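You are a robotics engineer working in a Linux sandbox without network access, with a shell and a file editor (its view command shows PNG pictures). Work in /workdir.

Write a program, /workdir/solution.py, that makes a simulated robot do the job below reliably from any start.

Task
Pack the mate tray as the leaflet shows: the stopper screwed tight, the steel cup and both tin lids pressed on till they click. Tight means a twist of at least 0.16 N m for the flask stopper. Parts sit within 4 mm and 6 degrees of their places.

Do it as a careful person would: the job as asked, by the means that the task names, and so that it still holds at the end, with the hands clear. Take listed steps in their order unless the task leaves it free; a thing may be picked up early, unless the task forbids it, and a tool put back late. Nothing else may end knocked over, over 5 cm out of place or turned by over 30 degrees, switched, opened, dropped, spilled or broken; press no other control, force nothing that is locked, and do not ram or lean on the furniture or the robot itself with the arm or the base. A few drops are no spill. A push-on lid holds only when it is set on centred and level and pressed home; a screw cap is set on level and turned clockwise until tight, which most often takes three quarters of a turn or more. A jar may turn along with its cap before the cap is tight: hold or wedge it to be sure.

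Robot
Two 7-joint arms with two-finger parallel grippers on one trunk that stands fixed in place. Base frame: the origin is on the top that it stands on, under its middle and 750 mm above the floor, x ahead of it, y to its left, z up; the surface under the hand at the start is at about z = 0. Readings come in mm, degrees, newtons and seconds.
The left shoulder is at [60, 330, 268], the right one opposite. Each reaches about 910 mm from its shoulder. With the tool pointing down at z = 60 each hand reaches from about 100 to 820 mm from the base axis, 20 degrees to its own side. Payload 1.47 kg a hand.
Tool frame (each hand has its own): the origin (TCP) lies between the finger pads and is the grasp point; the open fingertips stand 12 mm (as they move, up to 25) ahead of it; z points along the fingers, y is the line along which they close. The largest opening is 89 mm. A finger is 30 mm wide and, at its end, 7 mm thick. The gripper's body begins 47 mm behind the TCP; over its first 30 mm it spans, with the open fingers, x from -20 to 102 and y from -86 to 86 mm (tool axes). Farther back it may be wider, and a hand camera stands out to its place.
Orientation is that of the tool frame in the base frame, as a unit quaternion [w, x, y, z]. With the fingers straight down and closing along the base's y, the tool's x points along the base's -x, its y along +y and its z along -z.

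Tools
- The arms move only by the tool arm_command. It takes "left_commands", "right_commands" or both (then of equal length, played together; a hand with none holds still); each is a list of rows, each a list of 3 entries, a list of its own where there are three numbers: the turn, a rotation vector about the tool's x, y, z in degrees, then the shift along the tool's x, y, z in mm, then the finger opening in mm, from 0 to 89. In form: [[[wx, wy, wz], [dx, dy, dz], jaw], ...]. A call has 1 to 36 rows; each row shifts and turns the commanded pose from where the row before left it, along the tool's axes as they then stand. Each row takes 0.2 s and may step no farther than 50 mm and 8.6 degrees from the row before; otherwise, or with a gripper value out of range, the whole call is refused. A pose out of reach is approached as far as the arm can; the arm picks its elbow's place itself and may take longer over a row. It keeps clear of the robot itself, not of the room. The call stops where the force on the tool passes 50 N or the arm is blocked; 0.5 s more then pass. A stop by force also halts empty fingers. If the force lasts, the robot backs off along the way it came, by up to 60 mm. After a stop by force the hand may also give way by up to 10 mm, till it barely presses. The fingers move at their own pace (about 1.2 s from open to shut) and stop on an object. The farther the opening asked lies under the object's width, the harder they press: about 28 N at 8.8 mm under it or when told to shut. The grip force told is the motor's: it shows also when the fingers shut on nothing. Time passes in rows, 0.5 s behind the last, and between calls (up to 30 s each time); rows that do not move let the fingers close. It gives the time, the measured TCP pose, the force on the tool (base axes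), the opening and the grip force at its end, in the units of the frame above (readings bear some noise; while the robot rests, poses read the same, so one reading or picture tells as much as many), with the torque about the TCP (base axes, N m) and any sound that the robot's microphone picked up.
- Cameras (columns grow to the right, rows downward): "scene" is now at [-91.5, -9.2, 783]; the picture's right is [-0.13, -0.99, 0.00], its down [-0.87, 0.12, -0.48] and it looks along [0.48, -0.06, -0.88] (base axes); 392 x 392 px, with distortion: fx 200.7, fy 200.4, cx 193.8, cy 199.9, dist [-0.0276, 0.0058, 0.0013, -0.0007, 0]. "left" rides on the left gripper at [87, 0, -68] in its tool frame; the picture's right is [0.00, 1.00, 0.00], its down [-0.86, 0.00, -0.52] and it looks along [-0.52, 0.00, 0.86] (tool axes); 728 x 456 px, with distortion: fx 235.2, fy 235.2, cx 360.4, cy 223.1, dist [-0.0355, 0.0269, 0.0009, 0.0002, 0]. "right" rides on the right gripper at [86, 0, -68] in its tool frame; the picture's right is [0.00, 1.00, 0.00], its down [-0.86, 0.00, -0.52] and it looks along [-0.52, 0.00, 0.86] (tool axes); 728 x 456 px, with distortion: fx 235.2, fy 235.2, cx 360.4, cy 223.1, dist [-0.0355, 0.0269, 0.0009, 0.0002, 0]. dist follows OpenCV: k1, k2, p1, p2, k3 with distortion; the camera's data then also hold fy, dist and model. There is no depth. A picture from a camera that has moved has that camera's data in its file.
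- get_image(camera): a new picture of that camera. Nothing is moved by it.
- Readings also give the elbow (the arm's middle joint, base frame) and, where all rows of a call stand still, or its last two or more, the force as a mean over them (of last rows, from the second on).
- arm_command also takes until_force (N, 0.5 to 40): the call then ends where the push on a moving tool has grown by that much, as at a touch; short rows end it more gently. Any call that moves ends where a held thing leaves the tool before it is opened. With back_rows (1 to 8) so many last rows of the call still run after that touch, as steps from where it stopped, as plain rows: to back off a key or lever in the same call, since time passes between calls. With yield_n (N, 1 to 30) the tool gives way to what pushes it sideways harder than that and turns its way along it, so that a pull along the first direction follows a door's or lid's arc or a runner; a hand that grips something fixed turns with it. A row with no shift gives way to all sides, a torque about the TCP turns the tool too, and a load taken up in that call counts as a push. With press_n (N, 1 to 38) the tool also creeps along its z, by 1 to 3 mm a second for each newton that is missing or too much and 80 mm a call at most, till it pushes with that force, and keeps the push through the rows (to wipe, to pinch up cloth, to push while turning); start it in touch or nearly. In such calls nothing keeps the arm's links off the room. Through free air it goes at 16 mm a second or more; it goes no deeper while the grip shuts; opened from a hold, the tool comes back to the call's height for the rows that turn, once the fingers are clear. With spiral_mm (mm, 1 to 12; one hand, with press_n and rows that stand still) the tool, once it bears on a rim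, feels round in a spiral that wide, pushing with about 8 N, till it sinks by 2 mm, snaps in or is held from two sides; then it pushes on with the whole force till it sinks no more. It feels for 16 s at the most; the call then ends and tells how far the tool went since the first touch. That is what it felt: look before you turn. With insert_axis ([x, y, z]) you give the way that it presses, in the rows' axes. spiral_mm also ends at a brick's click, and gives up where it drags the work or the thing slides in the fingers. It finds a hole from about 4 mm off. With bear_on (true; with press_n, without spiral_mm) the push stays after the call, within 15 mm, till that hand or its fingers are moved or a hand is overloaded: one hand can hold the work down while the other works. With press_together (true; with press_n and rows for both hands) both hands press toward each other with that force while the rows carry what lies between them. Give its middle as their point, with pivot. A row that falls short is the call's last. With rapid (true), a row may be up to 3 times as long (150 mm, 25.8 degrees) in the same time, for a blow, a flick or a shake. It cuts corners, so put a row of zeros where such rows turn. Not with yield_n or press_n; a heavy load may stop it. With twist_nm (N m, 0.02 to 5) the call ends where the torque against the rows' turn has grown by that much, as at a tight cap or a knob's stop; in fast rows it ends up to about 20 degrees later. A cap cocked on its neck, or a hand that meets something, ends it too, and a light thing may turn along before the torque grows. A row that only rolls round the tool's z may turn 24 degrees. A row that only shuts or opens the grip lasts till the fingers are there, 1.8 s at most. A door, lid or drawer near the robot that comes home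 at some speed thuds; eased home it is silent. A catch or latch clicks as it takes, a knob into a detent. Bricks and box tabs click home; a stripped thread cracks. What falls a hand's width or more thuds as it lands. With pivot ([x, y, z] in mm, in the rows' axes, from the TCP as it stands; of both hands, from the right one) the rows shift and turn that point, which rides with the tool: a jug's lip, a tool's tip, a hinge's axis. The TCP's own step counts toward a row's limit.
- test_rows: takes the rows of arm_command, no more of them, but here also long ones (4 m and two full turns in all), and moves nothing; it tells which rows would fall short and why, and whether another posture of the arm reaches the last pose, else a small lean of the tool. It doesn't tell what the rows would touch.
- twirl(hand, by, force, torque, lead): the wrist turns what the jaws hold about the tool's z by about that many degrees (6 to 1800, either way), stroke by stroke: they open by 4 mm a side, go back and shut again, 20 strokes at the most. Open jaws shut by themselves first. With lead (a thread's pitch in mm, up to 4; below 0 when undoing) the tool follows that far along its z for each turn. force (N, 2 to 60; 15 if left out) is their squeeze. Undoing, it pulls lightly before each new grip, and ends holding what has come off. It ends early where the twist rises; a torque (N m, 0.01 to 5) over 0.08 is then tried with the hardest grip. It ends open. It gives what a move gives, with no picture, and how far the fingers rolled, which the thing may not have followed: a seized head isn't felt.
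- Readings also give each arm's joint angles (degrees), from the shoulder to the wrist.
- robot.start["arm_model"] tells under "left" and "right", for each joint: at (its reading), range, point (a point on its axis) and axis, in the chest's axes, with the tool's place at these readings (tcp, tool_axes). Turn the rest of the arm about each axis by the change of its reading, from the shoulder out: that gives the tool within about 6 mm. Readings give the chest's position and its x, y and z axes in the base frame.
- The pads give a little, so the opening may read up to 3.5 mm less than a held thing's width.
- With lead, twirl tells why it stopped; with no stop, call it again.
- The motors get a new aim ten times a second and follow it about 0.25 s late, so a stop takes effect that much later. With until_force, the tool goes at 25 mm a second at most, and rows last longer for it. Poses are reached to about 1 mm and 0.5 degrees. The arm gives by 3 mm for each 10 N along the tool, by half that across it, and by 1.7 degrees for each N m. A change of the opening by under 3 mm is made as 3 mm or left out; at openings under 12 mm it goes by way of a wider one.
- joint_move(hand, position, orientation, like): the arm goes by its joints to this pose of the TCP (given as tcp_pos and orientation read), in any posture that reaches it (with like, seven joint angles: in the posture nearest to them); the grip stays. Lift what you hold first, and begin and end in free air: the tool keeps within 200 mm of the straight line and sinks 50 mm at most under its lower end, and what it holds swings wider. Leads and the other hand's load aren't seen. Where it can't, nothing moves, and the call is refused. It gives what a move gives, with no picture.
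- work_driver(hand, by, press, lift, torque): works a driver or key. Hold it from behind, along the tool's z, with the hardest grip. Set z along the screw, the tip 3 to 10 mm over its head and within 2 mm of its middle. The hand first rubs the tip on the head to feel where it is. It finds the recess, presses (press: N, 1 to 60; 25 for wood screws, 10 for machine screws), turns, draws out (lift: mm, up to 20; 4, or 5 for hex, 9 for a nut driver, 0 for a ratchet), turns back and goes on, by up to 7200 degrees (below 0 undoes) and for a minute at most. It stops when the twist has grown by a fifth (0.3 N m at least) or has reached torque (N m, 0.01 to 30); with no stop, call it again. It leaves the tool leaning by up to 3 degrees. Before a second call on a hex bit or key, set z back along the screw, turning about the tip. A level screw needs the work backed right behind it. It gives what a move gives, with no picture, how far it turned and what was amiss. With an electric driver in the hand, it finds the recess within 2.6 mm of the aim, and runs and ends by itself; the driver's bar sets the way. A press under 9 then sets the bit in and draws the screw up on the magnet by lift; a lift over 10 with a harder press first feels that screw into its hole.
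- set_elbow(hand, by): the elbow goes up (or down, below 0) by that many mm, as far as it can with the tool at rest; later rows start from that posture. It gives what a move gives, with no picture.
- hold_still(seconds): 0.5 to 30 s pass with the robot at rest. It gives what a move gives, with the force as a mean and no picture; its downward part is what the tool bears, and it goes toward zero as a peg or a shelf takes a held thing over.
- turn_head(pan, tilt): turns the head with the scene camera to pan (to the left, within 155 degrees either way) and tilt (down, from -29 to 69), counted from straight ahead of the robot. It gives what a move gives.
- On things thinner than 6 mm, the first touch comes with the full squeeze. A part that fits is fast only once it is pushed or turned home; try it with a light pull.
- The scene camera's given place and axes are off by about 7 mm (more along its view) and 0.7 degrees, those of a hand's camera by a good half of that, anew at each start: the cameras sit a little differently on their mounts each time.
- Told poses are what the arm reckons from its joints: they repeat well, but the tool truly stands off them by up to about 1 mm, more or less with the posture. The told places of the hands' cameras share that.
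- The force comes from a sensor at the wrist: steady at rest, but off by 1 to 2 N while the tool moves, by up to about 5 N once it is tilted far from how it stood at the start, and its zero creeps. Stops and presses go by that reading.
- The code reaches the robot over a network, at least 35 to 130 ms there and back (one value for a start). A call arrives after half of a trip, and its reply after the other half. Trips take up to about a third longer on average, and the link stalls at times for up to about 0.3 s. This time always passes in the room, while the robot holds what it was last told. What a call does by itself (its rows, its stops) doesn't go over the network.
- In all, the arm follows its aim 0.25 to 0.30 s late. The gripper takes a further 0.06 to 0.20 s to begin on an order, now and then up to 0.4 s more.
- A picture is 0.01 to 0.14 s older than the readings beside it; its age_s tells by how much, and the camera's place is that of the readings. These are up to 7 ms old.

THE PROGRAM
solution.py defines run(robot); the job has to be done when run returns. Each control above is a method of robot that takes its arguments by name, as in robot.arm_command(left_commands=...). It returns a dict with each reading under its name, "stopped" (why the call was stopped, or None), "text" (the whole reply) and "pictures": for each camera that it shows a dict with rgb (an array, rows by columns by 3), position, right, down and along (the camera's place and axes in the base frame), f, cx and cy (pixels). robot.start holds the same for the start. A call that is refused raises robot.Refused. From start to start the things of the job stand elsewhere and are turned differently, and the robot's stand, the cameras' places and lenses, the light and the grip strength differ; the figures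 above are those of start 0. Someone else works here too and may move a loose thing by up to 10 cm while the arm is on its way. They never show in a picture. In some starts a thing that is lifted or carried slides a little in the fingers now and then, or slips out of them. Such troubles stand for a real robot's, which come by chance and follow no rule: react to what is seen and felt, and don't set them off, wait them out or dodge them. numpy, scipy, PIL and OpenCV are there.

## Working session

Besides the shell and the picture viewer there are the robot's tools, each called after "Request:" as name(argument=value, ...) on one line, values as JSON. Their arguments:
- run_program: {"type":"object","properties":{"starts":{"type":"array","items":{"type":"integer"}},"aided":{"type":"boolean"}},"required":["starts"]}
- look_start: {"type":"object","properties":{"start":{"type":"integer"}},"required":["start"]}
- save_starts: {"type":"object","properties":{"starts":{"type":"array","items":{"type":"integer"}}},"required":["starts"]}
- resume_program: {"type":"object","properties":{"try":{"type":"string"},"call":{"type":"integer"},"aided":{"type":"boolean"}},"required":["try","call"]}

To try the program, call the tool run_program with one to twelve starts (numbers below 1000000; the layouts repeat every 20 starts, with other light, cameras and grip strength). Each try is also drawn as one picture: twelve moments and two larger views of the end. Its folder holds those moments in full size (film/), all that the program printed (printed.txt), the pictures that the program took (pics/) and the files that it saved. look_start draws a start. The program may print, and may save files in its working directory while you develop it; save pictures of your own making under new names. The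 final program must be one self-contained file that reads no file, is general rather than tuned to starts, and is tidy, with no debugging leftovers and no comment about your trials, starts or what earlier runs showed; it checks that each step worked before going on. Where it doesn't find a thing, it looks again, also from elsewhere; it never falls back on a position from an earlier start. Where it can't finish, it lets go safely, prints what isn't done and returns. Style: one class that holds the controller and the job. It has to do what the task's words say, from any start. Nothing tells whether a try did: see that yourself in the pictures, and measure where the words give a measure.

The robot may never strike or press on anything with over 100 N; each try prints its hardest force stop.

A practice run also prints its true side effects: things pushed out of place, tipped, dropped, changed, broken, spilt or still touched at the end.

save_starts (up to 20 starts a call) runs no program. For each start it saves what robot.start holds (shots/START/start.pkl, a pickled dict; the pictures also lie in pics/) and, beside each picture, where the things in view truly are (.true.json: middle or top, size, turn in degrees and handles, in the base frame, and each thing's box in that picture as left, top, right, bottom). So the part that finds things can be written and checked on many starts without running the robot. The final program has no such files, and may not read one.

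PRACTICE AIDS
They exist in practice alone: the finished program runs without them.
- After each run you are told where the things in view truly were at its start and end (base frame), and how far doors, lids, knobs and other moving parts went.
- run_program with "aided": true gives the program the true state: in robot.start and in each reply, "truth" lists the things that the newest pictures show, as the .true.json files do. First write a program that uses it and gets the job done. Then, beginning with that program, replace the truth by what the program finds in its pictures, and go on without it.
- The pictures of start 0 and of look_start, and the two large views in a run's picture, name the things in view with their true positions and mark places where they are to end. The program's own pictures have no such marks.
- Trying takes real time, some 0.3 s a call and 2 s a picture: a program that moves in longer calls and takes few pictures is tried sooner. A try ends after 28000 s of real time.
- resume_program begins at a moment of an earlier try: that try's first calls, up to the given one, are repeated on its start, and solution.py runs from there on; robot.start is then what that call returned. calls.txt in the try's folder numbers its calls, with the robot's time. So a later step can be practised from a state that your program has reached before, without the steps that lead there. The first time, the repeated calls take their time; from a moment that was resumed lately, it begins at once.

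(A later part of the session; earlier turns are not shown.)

```bash
cd /workdir; ls; wc -l src/* dev/* tools/*; cat src/1_geometry.py src/2_things.py
```

```text
dev
pics
runs
shots
solution.py
src
start0
tools
v
    172 src/1_geometry.py
    198 src/2_things.py
    101 src/3_arms.py
    144 src/4_seeing.py
    363 src/6_robot.py
    261 src/7_job.py
     51 dev/aided.py
     33 dev/common.py
     23 dev/divmap.py
     21 dev/fine.py
     17 dev/give.py
     16 dev/lidmap.py
     28 dev/oracle.py
     19 dev/screw1.py
     29 dev/screw2.py
     22 dev/screw3.py
     17 dev/screw4.py
     17 dev/selfmap.py
     24 dev/survey0.py
      0 tools/__pycache__
     41 tools/ba.py
     11 tools/base.py
      5 tools/build.py
     11 tools/cam.py
     33 tools/colstat.py
     33 tools/dev.py
     38 tools/dev2.py
     44 tools/dims.py
     32 tools/dims2.py
      3 tools/lg.sh
     13 tools/meas.py
      9 tools/mont.py
      3 tools/ms.sh
     14 tools/show.py
     31 tools/t_edges.py
     13 tools/t_fit.py
     18 tools/t_plan.py
      6 tools/truth.py
   1914 total
"""Packs the mate tray as its leaflet shows.

The parts are found by their colours and measured by fitting their edges in the
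hand cameras' pictures. Lengths are in mm and angles in degrees; a pose is a
4 x 4 matrix, and a part's origin lies in the middle of its foot.
"""
from functools import lru_cache
from types import SimpleNamespace as Record

import cv2
import numpy as np
from scipy.optimize import least_squares
from scipy.spatial.transform import Rotation


# ---------------------------------------------------------------- geometry

def pose(x=0.0, y=0.0, z=0.0, rx=0.0, ry=0.0, rz=0.0):
    """The pose with this shift and this rotation vector."""
    matrix = np.eye(4)
    matrix[:3, :3] = cv2.Rodrigues(np.radians([rx, ry, rz], dtype=float))[0]
    matrix[:3, 3] = x, y, z
    return matrix


def apply(matrix, points):
    return np.asarray(points, float) @ matrix[:3, :3].T + matrix[:3, 3]


def inverse(matrix):
    return np.linalg.inv(matrix)


def turn_of(matrix):
    return Rotation.from_matrix(matrix[:3, :3]).as_rotvec(degrees=True)


def yaw_of(matrix):
    return np.degrees(np.arctan2(matrix[1, 0], matrix[0, 0]))


def lean_of(matrix):
    return np.degrees(np.arccos(np.clip(matrix[2, 2], -1, 1)))


def wrap(angle, period=360.0):
    return (angle + period / 2) % period - period / 2


def gap_between(first, second):
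    """The level distance between two poses."""
    return np.linalg.norm(first[:2, 3] - second[:2, 3])


def box(x0, x1, y0, y1, z0, z1):
    """A solid is: whether it is round, its middle, and its half sizes."""
    return [0, (x0 + x1) / 2, (y0 + y1) / 2, (z0 + z1) / 2,
            abs(x1 - x0) / 2, abs(y1 - y0) / 2, abs(z1 - z0) / 2]


def drum(radius, z0, z1):
    return [1, 0, 0, (z0 + z1) / 2, radius, radius, (z1 - z0) / 2]


def distance_to(solids, points):
    """The signed distance from each point to the nearest of the solids."""
    offset = np.abs(points[:, None] - solids[:, 1:4])
    over = offset - solids[:, 4:7]
    is_round = solids[:, 0] > 0
    over[:, is_round, 0] = (np.hypot(offset[:, is_round, 0], offset[:, is_round, 1])
                            - solids[is_round, 4])
    over[:, is_round, 1] = -1e3
    outside = np.linalg.norm(np.maximum(over, 0), axis=2)
    return (outside + np.minimum(over.max(axis=2), 0)).min(axis=1)


def hidden_by(solids, eye, points, grow):
    """Which sight lines from the eye to the points pass through the solids."""
    start = eye - solids[:, 1:4]
    half = solids[:, 4:7] + grow
    ray = (points - eye + 1e-9)[:, None]
    first, second = (-half - start) / ray, (half - start) / ray
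    enter, leave = np.minimum(first, second).max(2), np.maximum(first, second).min(2)
    square = (ray[..., :2] ** 2).sum(2)
    nearest = -(start[:, :2] * ray[..., :2]).sum(2) / square
    chord = nearest ** 2 - ((start[:, :2] ** 2).sum(1) - half[:, 0] ** 2) / square
    chord = np.where(solids[:, 0] > 0, np.sqrt(np.maximum(chord, 0)), np.inf)
    enter, leave = np.maximum(enter, nearest - chord), np.minimum(leave, nearest + chord)
    return ((enter < leave) & (enter < 1) & (leave > 0)).any(1)


def skin_of(solids, pitch):
    """Points all over the solids' surfaces."""
    points = []
    for is_round, *numbers in solids:
        middle, half = np.array(numbers[:3]), np.array(numbers[3:])
        axes = [np.linspace(-1, 1, int(np.ceil(2 * h / pitch)) + 1) for h in half]
        unit = np.stack(np.meshgrid(*axes), -1).reshape(-1, 3)
        unit = unit[np.abs(unit).max(1) > 0.999]
        if is_round:
            radius = np.maximum(np.hypot(unit[:, 0], unit[:, 1]), 1e-9)
            unit[:, :2] *= (np.abs(unit[:, :2]).max(1) / radius)[:, None]
        points.append(middle + unit * half)
    return np.vstack(points)


def line(start, end, pitch=3.0):
    """An edge is a list of points, each with the edge's direction there."""
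    start, end = np.array(start, float), np.array(end, float)
    length = np.linalg.norm(end - start)
    count = max(int(length / pitch), 1)
    points = start + np.outer((np.arange(count) + 0.5) / count, end - start)
    return np.c_[points, np.tile((end - start) / length, (count, 1))]


def loop(*corners):
    return np.vstack([line(a, b) for a, b in zip(corners, corners[1:] + corners[:1])])


def frame(x0, x1, y0, y1, z):
    return loop((x0, y0, z), (x1, y0, z), (x1, y1, z), (x0, y1, z))


def ring(radius, z, x=0.0, y=0.0):
    angle = np.linspace(0, 2 * np.pi, max(int(2.2 * radius), 20), endpoint=False)
    cos, sin, zero = np.cos(angle), np.sin(angle), 0 * angle
    return np.c_[x + radius * cos, y + radius * sin, z + zero, -sin, cos, zero]


def patch(radius, z0, z1, first, last):
    """The outline of a label on a drum, between two angles."""
    rim = [(radius * np.cos(angle), radius * np.sin(angle)) for angle in np.radians(np.linspace(first, last, 14))]
    return loop(*[(x, y, z0) for x, y in rim], *[(x, y, z1) for x, y in reversed(rim)])


def flank_edges(flank, eye):
    """The two outlines of a drum's flank (radius, lowest z, highest z), as seen from the eye."""
    radius, low, high = flank
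    share = radius / max(np.hypot(eye[0], eye[1]), 1e-6)
    if share > 0.97:
        return []
    angles = np.arctan2(eye[1], eye[0]) + np.arccos(share) * np.array([-1, 1])
    return [line((x, y, low), (x, y, high)) for x, y in zip(radius * np.cos(angles), radius * np.sin(angles))]


def belly_edges(belly, eye):
    """The outline of an ellipsoid (radius, half height, middle, lowest z, highest z), as seen from the eye."""
    radius, half, middle, low, high = belly
    stretch = np.array([radius, radius, half])
    toward = (eye - (0, 0, middle)) / stretch
    distance = np.linalg.norm(toward)
    circle = ring(radius, 0) @ np.kron(np.eye(2), np.linalg.svd([toward])[2][::-1])
    points = (circle[:, :3] / radius * np.sqrt(1 - distance ** -2) + toward / distance ** 2) * stretch + (0, 0, middle)
    return [np.c_[points, circle[:, 3:] * stretch / radius][(points[:, 2] > low) & (points[:, 2] < high)]]


def project(lens, camera, points):
    """The pixels at which a camera at this pose shows the points."""
    local = (points - camera[:3, 3]) @ camera[:3, :3]
    depth = np.maximum(local[..., 2], 1e-3)
    x, y = np.clip(local[..., 0] / depth, -9, 9), np.clip(local[..., 1] / depth, -9, 9)
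    fx, fy, cx, cy, k1, k2, p1, p2, k3 = lens
    square = x * x + y * y
    gain = 1 + square * (k1 + square * (k2 + square * k3))
    return np.stack([fx * (x * gain + 2 * p1 * x * y + p2 * (square + 2 * x * x)) + cx,
                     fy * (y * gain + p1 * (square + 2 * y * y) + 2 * p2 * x * y) + cy], -1)


def sample(image, pixels):
    """The image's values at a two-dimensional array of pixels; zero outside of it."""
    return cv2.remap(image, np.clip(pixels, -9, 9999).astype(np.float32), None, cv2.INTER_LINEAR)


# ---------------------------------------------------------------- the things

def shape(solids, edges=(), flanks=(), spots=(), repeat=0, pitch=12.0, **more):
    """A thing's model.

    solids: what it takes up; edges, flanks: what a picture shows of it;
    spots: (colour, points on its surface); repeat: the turn after which it
    looks the same, 0 for a round thing.
    """
    solids = np.array(solids, float)
    return Record(solids=solids, skin=skin_of(solids, pitch), edges=list(edges), flanks=flanks,
                  spots=[(colour, np.vstack(points)[:, :3]) for colour, *points in spots],
                  low=(solids[:, 1:4] - solids[:, 4:]).min(0), high=(solids[:, 1:4] + solids[:, 4:]).max(0),
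                  repeat=repeat, **more)


def dots(radius, z, count=8, x=0.0):
    angle = np.linspace(0, 2 * np.pi, count, endpoint=False)
    return np.c_[x + radius * np.cos(angle), radius * np.sin(angle), z + 0 * angle]


def grid(xs, ys, z):
    return np.array([(x, y, z) for x in xs for y in ys], float)


def tray_shape():
    return shape(
        [box(-88, 88, -72, 72, 0, 8), box(-88, -78, -72, 72, 0, 44), box(46, 88, -72, 72, 0, 44),
         box(-88, 88, -72, -62, 0, 44), box(-88, 88, 62, 72, 0, 44)],
        [frame(-87.9, 87.9, -71.9, 71.9, 44), frame(-78, 46, -62, 62, 44),
         ring(6.7, 44, 73, 32), ring(6.7, 44, 73, -32)],
        spots=[("cherry", grid((-83, 83), (-67, -45, -15, 15, 45, 67), 44)),
               ("cherry", grid((-60, -35, 5, 30, 60), (-67, 67), 44))], repeat=360)


def divider_shape(colour, grip_x):
    faces = [loop((-66, y, 2), (-66, y, 41), (-61, y, 46), (61, y, 46), (66, y, 41), (66, y, 2),
                  (64, y, 0), (-64, y, 0)) for y in (-2, 2)]
    ends = [line((x, -2, z), (x, 2, z), 1.0) for x, z in ((-66, 41), (66, 41), (-66, 2), (66, 2))]
    along = (-56, -40, -24, -10, 10, 24, 40, 56)
    return shape([box(-66, 66, -2, 2, 0, 41), box(-61, 61, -2, 2, 0, 46)], faces + ends,
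                 spots=[(colour, grid(along, (0,), 46), grid(along, (-2, 2), 34))], repeat=180,
                 width=4, grip=(grip_x, 53), jaw=22)


def tin_shape(colour, filling):
    return shape([drum(28.5, 0, 78), drum(25.5, 78, 87)],
                 [ring(25.5, 87.3), ring(23.55, 87.7), ring(28.6, 77.8), ring(28.6, 0.4),
                  patch(28.6, 51.3, 68.6, 37, 143), patch(28.6, 51.3, 68.6, -143, -37)],
                 [(28.5, 2, 77)],
                 [(colour, dots(28.5, 12), dots(28.5, 34)), (filling, dots(10, 87, 6))],
                 repeat=180, width=57, grip=(0, 80), jaw=80)


def lid_shape(colour):
    return shape([drum(28.4, 0, 12), drum(8, 12, 26)],
                 [ring(28.3, 11.7), ring(7.9, 25.1), ring(28.3, 0.2)],
                 spots=[(colour, dots(24, 12, 12), dots(4, 27, 3))],
                 width=16, grip=(0, 40), jaw=40)


def leaflet_shape():
    across = (-195, -100, 0, 100, 195)
    return shape([box(-210, 210, -96 + 0.577 * z, 96, 0, z + 22) for z in range(0, 265, 22)],
                 spots=[("paper", grid(across, (-93,), 6)),
                        ("paper", grid((-203, 203), (-70,), 45), grid((-203, 203), (-38,), 100),
                         grid((-203, 203), (-3,), 160))], repeat=360)


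def parked_arm_shape(side):
    return shape([box(-50, 50, 0, 110 * side, 215, 430), box(-65, 60, -50, 50, 300, 650),
                  box(-40, 110, -100, 100, 490, 650), box(100, 560, -90, 90, 320, 700)], repeat=360, pitch=30)


SHAPES = {
    "tray": tray_shape(),
    "pale divider": divider_shape("pale", 0),
    "blue divider": divider_shape("blue", -23),
    "gourd": shape([drum(20.5, 0, 10), drum(25, 10, 58), drum(27.5, 18, 52), drum(29, 28, 42), drum(24, 58, 75)],
                   [ring(24, 75.7), ring(20.3, 75.3), ring(24.1, 62.3)],
                   [(28.8, 49.5, 32.3, 2, 60)],
                   [("orange", dots(29, 32), dots(26.5, 52)), ("black", dots(13, 76))],
                   width=48, grip=(0, 81), jaw=76),
    "sugar tin": tin_shape("red", "sugar"),
    "yerba tin": tin_shape("green", "leaf"),
    "sugar lid": lid_shape("red"),
    "yerba lid": lid_shape("green"),
    "flask": shape([drum(29, 0, 129), drum(24, 129, 152)],
                   [ring(24, 151.8), ring(29.1, 128), ring(29.1, 1), ring(15.4, 150.2)],
                   [(29, 3, 127)],
                   [("teal", dots(29, 20), dots(29, 60), dots(29, 105))],
                   width=58, grip=(0, 132), jaw=82),
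    "stopper": shape([drum(14.3, 0, 12), drum(18.6, 12, 27.5)],
                     [ring(18.6, 26.6), ring(8.1, 28.4), ring(14.3, 0.5), ring(18.6, 12.5)],
                     spots=[("black", dots(14, 28)), ("red", dots(3.5, 28, 4))],
                     width=38, grip=(0, 38), jaw=62),
    "cup": shape([drum(27.2, 0, 34)], [ring(26.7, 35)], [(27.1, 1, 33)],
                 [("steel", dots(22, 35, 12), dots(9, 35, 4))], width=55, grip=(0, 36), jaw=80),
    "brush": shape([drum(6, 0, 41), drum(1.5, 41, 72), drum(6.2, 72, 128)],
                   [ring(6.4, 126.6), ring(6.4, 74), ring(6.2, 39.4), ring(5.9, 2)],
                   [(6.5, 74, 126), (6, 2, 40)],
                   [("yellow", dots(6.2, 84, 6), dots(6.2, 102, 6), dots(6.2, 120, 6))],
                   width=13, grip=(0, 112), jaw=36),
    "straw": shape([drum(5.8, 0, 41), drum(3.5, 41, 140), drum(6, 102, 120), box(-4, 4, -8, 3, 140, 159)],
                   [ring(5.7, 119.3), ring(5.6, 102), ring(5.6, 39.6), ring(5.5, 1)],
                   [(5.8, 103, 119), (3.25, 42, 101), (3.4, 121, 132), (5.6, 1, 39)],
                   [("brass", dots(6, 105, 6), dots(6, 116, 6))], repeat=360, width=12, grip=(0, 120), jaw=36),
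    "block": shape([box(-50, 50, -25, 25, 0, 40)], [frame(-50, 50, -25, 25, 40)],
                   spots=[("cherry", grid((-45, -10, 10, 45), (-20, 20), 40), grid((0,), (0,), 40)),
                          ("yellow", dots(1, 84, 27), dots(1, 102, 27), dots(1, 120, 27))],
                   repeat=360),
    "stand": shape([box(-55, 55, -34, 34, 0, 6)]
                   + [box(-55, 55, y - 3.1, y + 3.1, 0, 17) for y in (-26, -14, 14, 26)],
                   [frame(-55, 55, y - 3.1, y + 3.1, 17) for y in (-26, -14, 14, 26)]
                   + [frame(-55, 55, -34, 34, z) for z in (0.5, 6)],
                   spots=[("cherry", grid((-45, -22, 0, 22, 45), (-14, 0, 14), 17))], repeat=360),
    "leaflet": leaflet_shape(),
    "carton": shape([box(-65, 65, -30, 30, 0, 105)], [frame(-65, 65, -30, 30, 105)],
                    spots=[("carton", grid((-58, -20, 20, 58), (-23, 23), 105),
                            grid((-58, 0, 58), (-30, 30), 20))], repeat=180),
    "mast": shape([drum(52, 0, 60), box(-70, 25, -25, 25, 0, 130), box(-110, 5, -20, 20, 0, 600)],
                  repeat=360),
    "left base": shape([drum(64, 0, 12), drum(50, 0, 330), box(-85, 0, -22, 22, 0, 60)], repeat=360),
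    "left arm": parked_arm_shape(-1),
    "right arm": parked_arm_shape(1),
    "wall": shape([box(-900, 900, 0, 20, 0, 600)], repeat=360, pitch=300),
}
SHAPES["right base"] = SHAPES["left base"]

# The leaflet's steps: each part, what takes it, its place there, and how deep it goes in.
STEPS = {
    "pale divider": ("tray", pose(-16, 0, 8), 36),
    "blue divider": ("tray", pose(-16, 0, 8, rz=90), 46),
    "gourd": ("tray", pose(-48, -32, 8), 46),
    "sugar tin": ("tray", pose(16, -32, 8), 46),
    "yerba tin": ("tray", pose(16, 32, 8), 46),
    "sugar lid": ("sugar tin", pose(z=78), 10),
    "yerba lid": ("yerba tin", pose(z=78), 10),
    "flask": ("tray", pose(-48, 32, 8), 46),
    "stopper": ("flask", pose(z=140), 12),
    "cup": ("flask", pose(z=137), 32),
    "brush": ("tray", pose(73, 32, 8), 36),
    "straw": ("tray", pose(73, -32, 8), 36),
}

# The parts that can't stand alone, and their places in their holders.
HOLDERS = {
    "pale divider": ("stand", pose(0, -20, 6), 11),
    "blue divider": ("stand", pose(0, 20, 6), 11),
    "brush": ("block", pose(27, 0, 6), 34),
    "straw": ("block", pose(-27, 0, 6), 34),
}

# How far over its place a part may come to rest before it is fastened.
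SEATED = {"sugar lid": 5, "yerba lid": 5, "stopper": 10.5, "cup": 8}


def finger_reach(opening):
    """How far the fingertips stand ahead of the TCP."""
    return np.interp(opening, (0, 16, 38, 57, 70, 80, 89), (25, 25.3, 24, 21.5, 18.5, 15.3, 12))


@lru_cache(maxsize=None)
def gripper_shape(opening):
    """Fingers, links, body and camera in the tool's frame; the camera comes last."""
    tip, half = finger_reach(opening), opening / 2
    elbow_y, elbow_z = np.interp(opening, (0, 57, 89), (52, 77, 87)), np.interp(opening, (0, 57, 89), (-36, -52, -68))
    solids = []
    for side in (-1, 1):
        solids += [box(-15.5, 15.5, side * half, side * (half + 7), tip - 42, tip),
                   box(-9, 9, side * half, side * (half + 14), tip - 42, tip - 8),
                   box(-15, 15, side * half, side * (half + 19), tip - 58, tip - 38),
                   box(-8, 8, side * half, side * (half + elbow_y + 19) / 2, tip - 60, (tip - 38 + elbow_z) / 2 + 3),
                   box(-8, 8, side * half, side * elbow_y, elbow_z - 20, elbow_z + 6)]
    return shape(solids + [box(-22, 22, -54, 54, -80, -47), box(-38, 38, -54, 54, -200, -80),
                           box(-60, -30, -22, 22, -122, -76), box(30, 104, -23, 23, -125, -60)], repeat=360)


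def room_around(model, place, things, most=30.0):
    """The least distance from a shape to the things; below zero where they overlap."""
    skin = apply(place, model.skin)
    for name, thing in things.items():
        other, local = SHAPES[name], apply(inverse(thing), skin)
        if np.maximum(local.min(0) - other.high, other.low - local.max(0)).max() < most:
            most = min(most, distance_to(other.solids, local).min(),
                       distance_to(model.solids, apply(inverse(place) @ thing, other.skin)).min())
    return most


def grips_of(name, tilt):
    """The tool's poses for holding a part from above, in the part's frame."""
    model = SHAPES[name]
    tip, (x, z) = finger_reach(model.width), model.grip
    return [pose(x * side, 0, z - tip + abs(tilt) / 10, rz=yaw) @ pose(ry=tilt) @ DOWN
            @ pose(np.clip(tilt / 3, -9, 9), 0, -tip)
            for yaw in range(0, 360, 180 if "divider" in name else 15) for side in ((1, -1) if x else (1,))]
wc: tools/__pycache__: Is a directory
```

```bash
cd /workdir; cat src/3_arms.py src/4_seeing.py
```

```text
# ---------------------------------------------------------------- the arms

DOWN = pose(ry=180)
OTHER = {"left": "right", "right": "left"}


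def pose_from(position, axes):
    matrix = pose(*position)
    left, _, right = np.linalg.svd(np.transpose(axes))
    matrix[:3, :3] = left @ right
    return matrix


def arm_of(start, hand):
    model = start["arm_model"][hand]
    chest = pose_from(start["chest position"], start["chest axes"])
    axes = np.array(model["axis"])
    return Record(chest=chest, tool=pose_from(model["tcp"], model["tool_axes"]),
                  points=np.array(model["point"]), axes=axes / np.linalg.norm(axes, axis=1)[:, None],
                  at=np.array(model["at"]), base=apply(chest, model["point"][0]) * (1, 1, 0),
                  side=1 if hand == "right" else -1)


def posture(arm, angles):
    """The tool's pose, and the joints' points and axes, at these joint angles."""
    carried, points, axes = arm.chest, [], []
    for point, axis, change in zip(arm.points, arm.axes, angles - arm.at):
        points.append(apply(carried, point))
        axes.append(carried[:3, :3] @ axis)
        turn = pose(0, 0, 0, *(axis * change))
        turn[:3, 3] = point - turn[:3, :3] @ point
        carried = carried @ turn
    return carried @ arm.tool, np.array(points), np.array(axes)


def bearing_of(arm, target):
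    """The direction from the arm's base to a pose."""
    x, y, _ = target[:3, 3] - arm.base
    return np.degrees(np.arctan2(y, x))


def around(arm, bearing, radius, height, turn=180.0):
    """A downward tool pose around the arm's base; a turn of 180 has the camera outward."""
    return pose(*arm.base, rz=bearing) @ pose(radius, 0, height, rz=turn) @ DOWN


def angles_for(arm, target):
    """The joint angles that reach a pose with the elbow up, or None."""
    bearing, free = bearing_of(arm, target), [0, 1, 3, 4, 5, 6]
    yaw = np.degrees(np.arctan2(-target[0, 1], target[1, 1]))
    angles = np.array([arm.side * bearing, 0, 0, 110, 0, 70, arm.side * (bearing - yaw) - 165])
    for _ in range(25):
        tool, points, axes = posture(arm, angles)
        error = np.r_[target[:3, 3] - tool[:3, 3], 200 * np.radians(turn_of(target @ inverse(tool)))]
        if np.linalg.norm(error) < 0.2:
            angles[6] = wrap(angles[6])
            low, high = (-165, -105, -1, 42, -100, -80, -168), (165, 105, 1, 178, 100, 168, 168)
            return angles if np.all((angles > low) & (angles < high)) else None
        slope = np.vstack([np.cross(axes, tool[:3, 3] - points).T, 200 * axes.T])[:, free]
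        step = np.degrees(np.linalg.solve(slope.T @ slope + 20 * np.eye(6), slope.T @ error))
        angles[free] += step * min(1, 25 / np.abs(step).max())
    return None


def links_of(arm, angles):
    """Points along the middle of the upper arm, the forearm and the wrist."""
    points = posture(arm, angles)[1]
    return np.vstack([np.linspace(points[a], points[b], 6) for a, b in ((1, 3), (3, 4), (4, 6))])


def rows_between(start, goal, jaw, step, turn_step=8.0):
    """The rows that carry the tool straight from one pose to another."""
    turn, shift = turn_of(inverse(start) @ goal), goal[:3, 3] - start[:3, 3]
    count = int(np.ceil(max(np.linalg.norm(shift) / step, np.linalg.norm(turn) / turn_step, 1)))
    return [[(turn / count).tolist(),
             ((start @ pose(0, 0, 0, *(turn * index / count)))[:3, :3].T @ shift / count).tolist(), jaw]
            for index in range(count)]


def raised(matrix, by):
    return pose(z=by) @ matrix


def at_height(matrix, height):
    return raised(matrix, height - matrix[2, 3])


def upright(matrix, pivot):
    """The pose, tipped about the pivot till its z points up."""
    axis = np.cross(matrix[:3, 2], (0, 0, 1))
    turn = axis / max(np.linalg.norm(axis), 1e-9) * lean_of(matrix)
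    return pose(*pivot, *turn) @ pose(*-pivot) @ matrix


def give_of(arm, angles):
    """How far the tool is pushed from its aim by each newton from below."""
    tool, points, axes = posture(arm, angles)
    levers = np.cross(axes, tool[:3, 3] - points)[:4]
    return levers.T @ (levers[:, 2] * (0.9e-6, 1.1e-6, 1.0e-6, 1.5e-6)) + (0, 0, 0.25)


# ---------------------------------------------------------------- measuring by edges

def view_of(picture, hand, screens):
    """A picture with its camera; screens are the (shape, pose) of the robot's parts in front of it."""
    told = pose_from(picture["position"], [picture["right"], picture["down"], picture["along"]])
    image = cv2.GaussianBlur(picture["rgb"].astype(np.float32), (0, 0), 0.7)
    across, down = (cv2.Sobel(image, -1, *order) / 8 for order in ((1, 0), (0, 1)))
    slopes = np.dstack([(across * across).sum(2), (across * down).sum(2), (down * down).sum(2)])
    return Record(hand=hand, told=told, camera=told, image=image, slopes=slopes, screens=screens,
                  lens=(picture["f"], picture["fy"], picture["cx"], picture["cy"], *picture["dist"]))


def in_picture(view, pixels):
    height, width = view.image.shape[:2]
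    return ((pixels > 5) & (pixels < (width - 6, 0.88 * height))).all(-1)


def in_sight(view, points, places, own=None):
    """Which points the picture shows, with neither the robot nor a thing in front of them."""
    eye = view.camera[:3, 3]
    seen = in_picture(view, project(view.lens, view.camera, points))
    screens = [(solids, place, 2.0) for solids, place in view.screens]
    screens += [(SHAPES[name].solids, place, -0.8 if name == own else 1.5) for name, place in places.items()]
    for solids, place, grow in screens:
        if seen.any():
            back = inverse(place)
            seen[seen] = ~hidden_by(solids, apply(back, eye), apply(back, points[seen]), grow)
    return seen


def edges_seen(view, name, places):
    """A thing's edges that a picture shows, in the base frame."""
    model, place = SHAPES[name], places[name]
    eye = apply(inverse(place), view.camera[:3, 3])
    outlines = belly_edges if name == "gourd" else flank_edges
    edges = np.vstack(model.edges + [edge for flank in model.flanks for edge in outlines(flank, eye)])
    if "divider" in name:
        for side in (-8, 8):  # a face that is only grazed shows no edges of its own
            edges = edges[~hidden_by(model.solids, eye + (0, side, 0), edges[:, :3], -0.1)]
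    edges = np.c_[apply(place, edges[:, :3]), edges[:, 3:] @ place[:3, :3].T]
    return edges[in_sight(view, edges[:, :3], places, name)]


def trace(view, points, directions):
    """The pixels of edge points, and the edge's direction in the picture."""
    pixels = project(view.lens, view.camera, points)
    along = project(view.lens, view.camera, points + 0.5 * directions) - pixels
    return pixels, along / (np.linalg.norm(along, axis=-1, keepdims=True) + 1e-9)


def best_shift(views, name, places, pivot, spans, pitches):
    """The pose near the given one at which a thing's edges best cover those in the pictures."""
    steps = [np.arange(-(span // pitch), span // pitch + 1) * pitch for span, pitch in zip(spans, pitches)]
    shifts = np.stack(np.meshgrid(*steps), -1).reshape(-1, 6)
    moves = pivot @ np.array([pose(*shift) for shift in shifts]) @ inverse(pivot)
    scores = -1e-3 * np.linalg.norm(shifts, axis=1)
    for view in views:
        edges = edges_seen(view, name, places)
        if len(edges):
            edges = edges[::len(edges) // 150 + 1]
            turns = moves[:, :3, :3].transpose(0, 2, 1)
            pixels, along = trace(view, edges[:, :3] @ turns + moves[:, None, :3, 3], edges[:, 3:] @ turns)
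            xx, xy, yy = np.moveaxis(sample(view.slopes, pixels), -1, 0)
            u, v = np.moveaxis(along, -1, 0)
            lengthwise = np.maximum(xx * u * u + 2 * xy * u * v + yy * v * v, 0)
            crosswise = np.sqrt(np.maximum(xx + yy - lengthwise, 0))
            scores += np.maximum((crosswise - 2 * np.sqrt(lengthwise)) / (crosswise + 10), 0).sum(1)
    return moves[scores.argmax()] @ places[name]


def match_edges(view, edges, reach):
    """Where the picture has the edges: each point's offset, whether there is an edge, and how
    the offset changes as the point moves. Offsets are in pixels, or near the camera in 0.7 mm."""
    pixels, along = trace(view, edges[:, :3], edges[:, 3:])
    unit = np.maximum(0.7 * view.lens[0] / apply(inverse(view.camera), edges[:, :3])[:, 2:], 1)
    normal = along[:, ::-1] * (-1, 1) * unit
    steps = np.arange(-reach - 0.5, reach + 0.51, 0.25)
    probes = pixels[:, None] + steps[:, None] * normal[:, None]
    strip = sum(sample(view.image, probes + side * along[:, None]) for side in (-1, 0, 1)) / 3
    contrast = np.linalg.norm(strip[:, 4:] - strip[:, :-4], axis=2)
    peak, top = contrast.argmax(1), contrast.max(1)
    near = np.abs(np.arange(contrast.shape[1]) - peak[:, None]) <= np.minimum(
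        np.minimum(peak, contrast.shape[1] - 1 - peak), 4)[:, None]
    weights = np.maximum(contrast - 0.8 * top[:, None], 0) * near + 1e-9
    offsets = weights @ steps[2:-2] / weights.sum(1)
    found = (peak > 0) & (peak < contrast.shape[1] - 1) & (top > 5)
    gains = np.stack([((project(view.lens, view.camera, edges[:, :3] + 0.1 * axis) - pixels) * normal).sum(1)
                      for axis in np.eye(3)], 1) / (0.1 * unit ** 2)
    return offsets, found, gains


def leverage(pivot, points, gains):
    """How the offsets change with a shift and a turn about the pivot's axes."""
    local = gains @ pivot[:3, :3]
    return np.c_[local, np.radians(np.cross(apply(inverse(pivot), points), local))]


def fit_edges(views, places, loose, reaches=(2.5, 2, 1.5, 1.5), mounts=None):
    """Moves things in `places` till their edges lie on those in the pictures.

    loose gives for each of them a pivot and how far it may be off about the pivot's
    axes. With mounts, the cameras' seats on the hands are fitted too. Returns for each
    thing how many edge points are in sight and what share of them the pictures confirm.
    """
    keys = list(loose) + list(mounts or ())
    leeway = np.concatenate([loose[key][1] if key in loose else MOUNT_LEEWAY for key in keys]) + 1e-4
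    columns = {key: slice(6 * index, 6 * index + 6) for index, key in enumerate(keys)}
    total = np.zeros(len(leeway))
    for reach in reaches:
        slopes, offsets, weights = [np.zeros((0, len(total)))], [np.zeros(0)], [np.zeros(0)]
        counts = {name: np.zeros(2) for name in loose}
        for view in views:
            for name, (pivot, _) in loose.items():
                edges = edges_seen(view, name, places)
                if len(edges) < 6:
                    continue
                offset, found, gains = match_edges(view, edges, reach)
                counts[name] += len(edges), (found & (np.abs(offset) < 0.8)).sum()
                slope = np.zeros((len(edges), len(total)))
                slope[:, columns[name]] = leverage(pivot, edges[:, :3], gains)
                if view.hand in columns:
                    slope[:, columns[view.hand]] = -leverage(view.camera, edges[:, :3], gains)
                slopes.append(slope[found])
                offsets.append(offset[found])
                weights.append(np.full(found.sum(), 8 * min(1, 60 / len(edges))))
        slopes, offsets, weights = np.vstack(slopes), np.concatenate(offsets), np.concatenate(weights)
        step = np.zeros(len(total))
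        for scale in (reach, reach / 2, reach / 4, reach / 4):
            weighted = slopes.T * (weights / (1 + ((offsets - slopes @ step) / scale) ** 2))
            step = np.linalg.solve(weighted @ slopes + np.diag(leeway ** -2.0),
                                   weighted @ offsets - total / leeway ** 2)
        total += step
        for name, (pivot, _) in loose.items():
            places[name] = pivot @ pose(*step[columns[name]]) @ inverse(pivot) @ places[name]
        for hand in mounts or ():
            mounts[hand] = mounts[hand] @ pose(*step[columns[hand]])
            for view in views:
                view.camera = view.told @ mounts[view.hand]
    return {name: (seen, confirmed / max(seen, 1)) for name, (seen, confirmed) in counts.items()}


MOUNT_LEEWAY = (2.0, 2.0, 5.0, 0.6, 0.6, 0.6)
```

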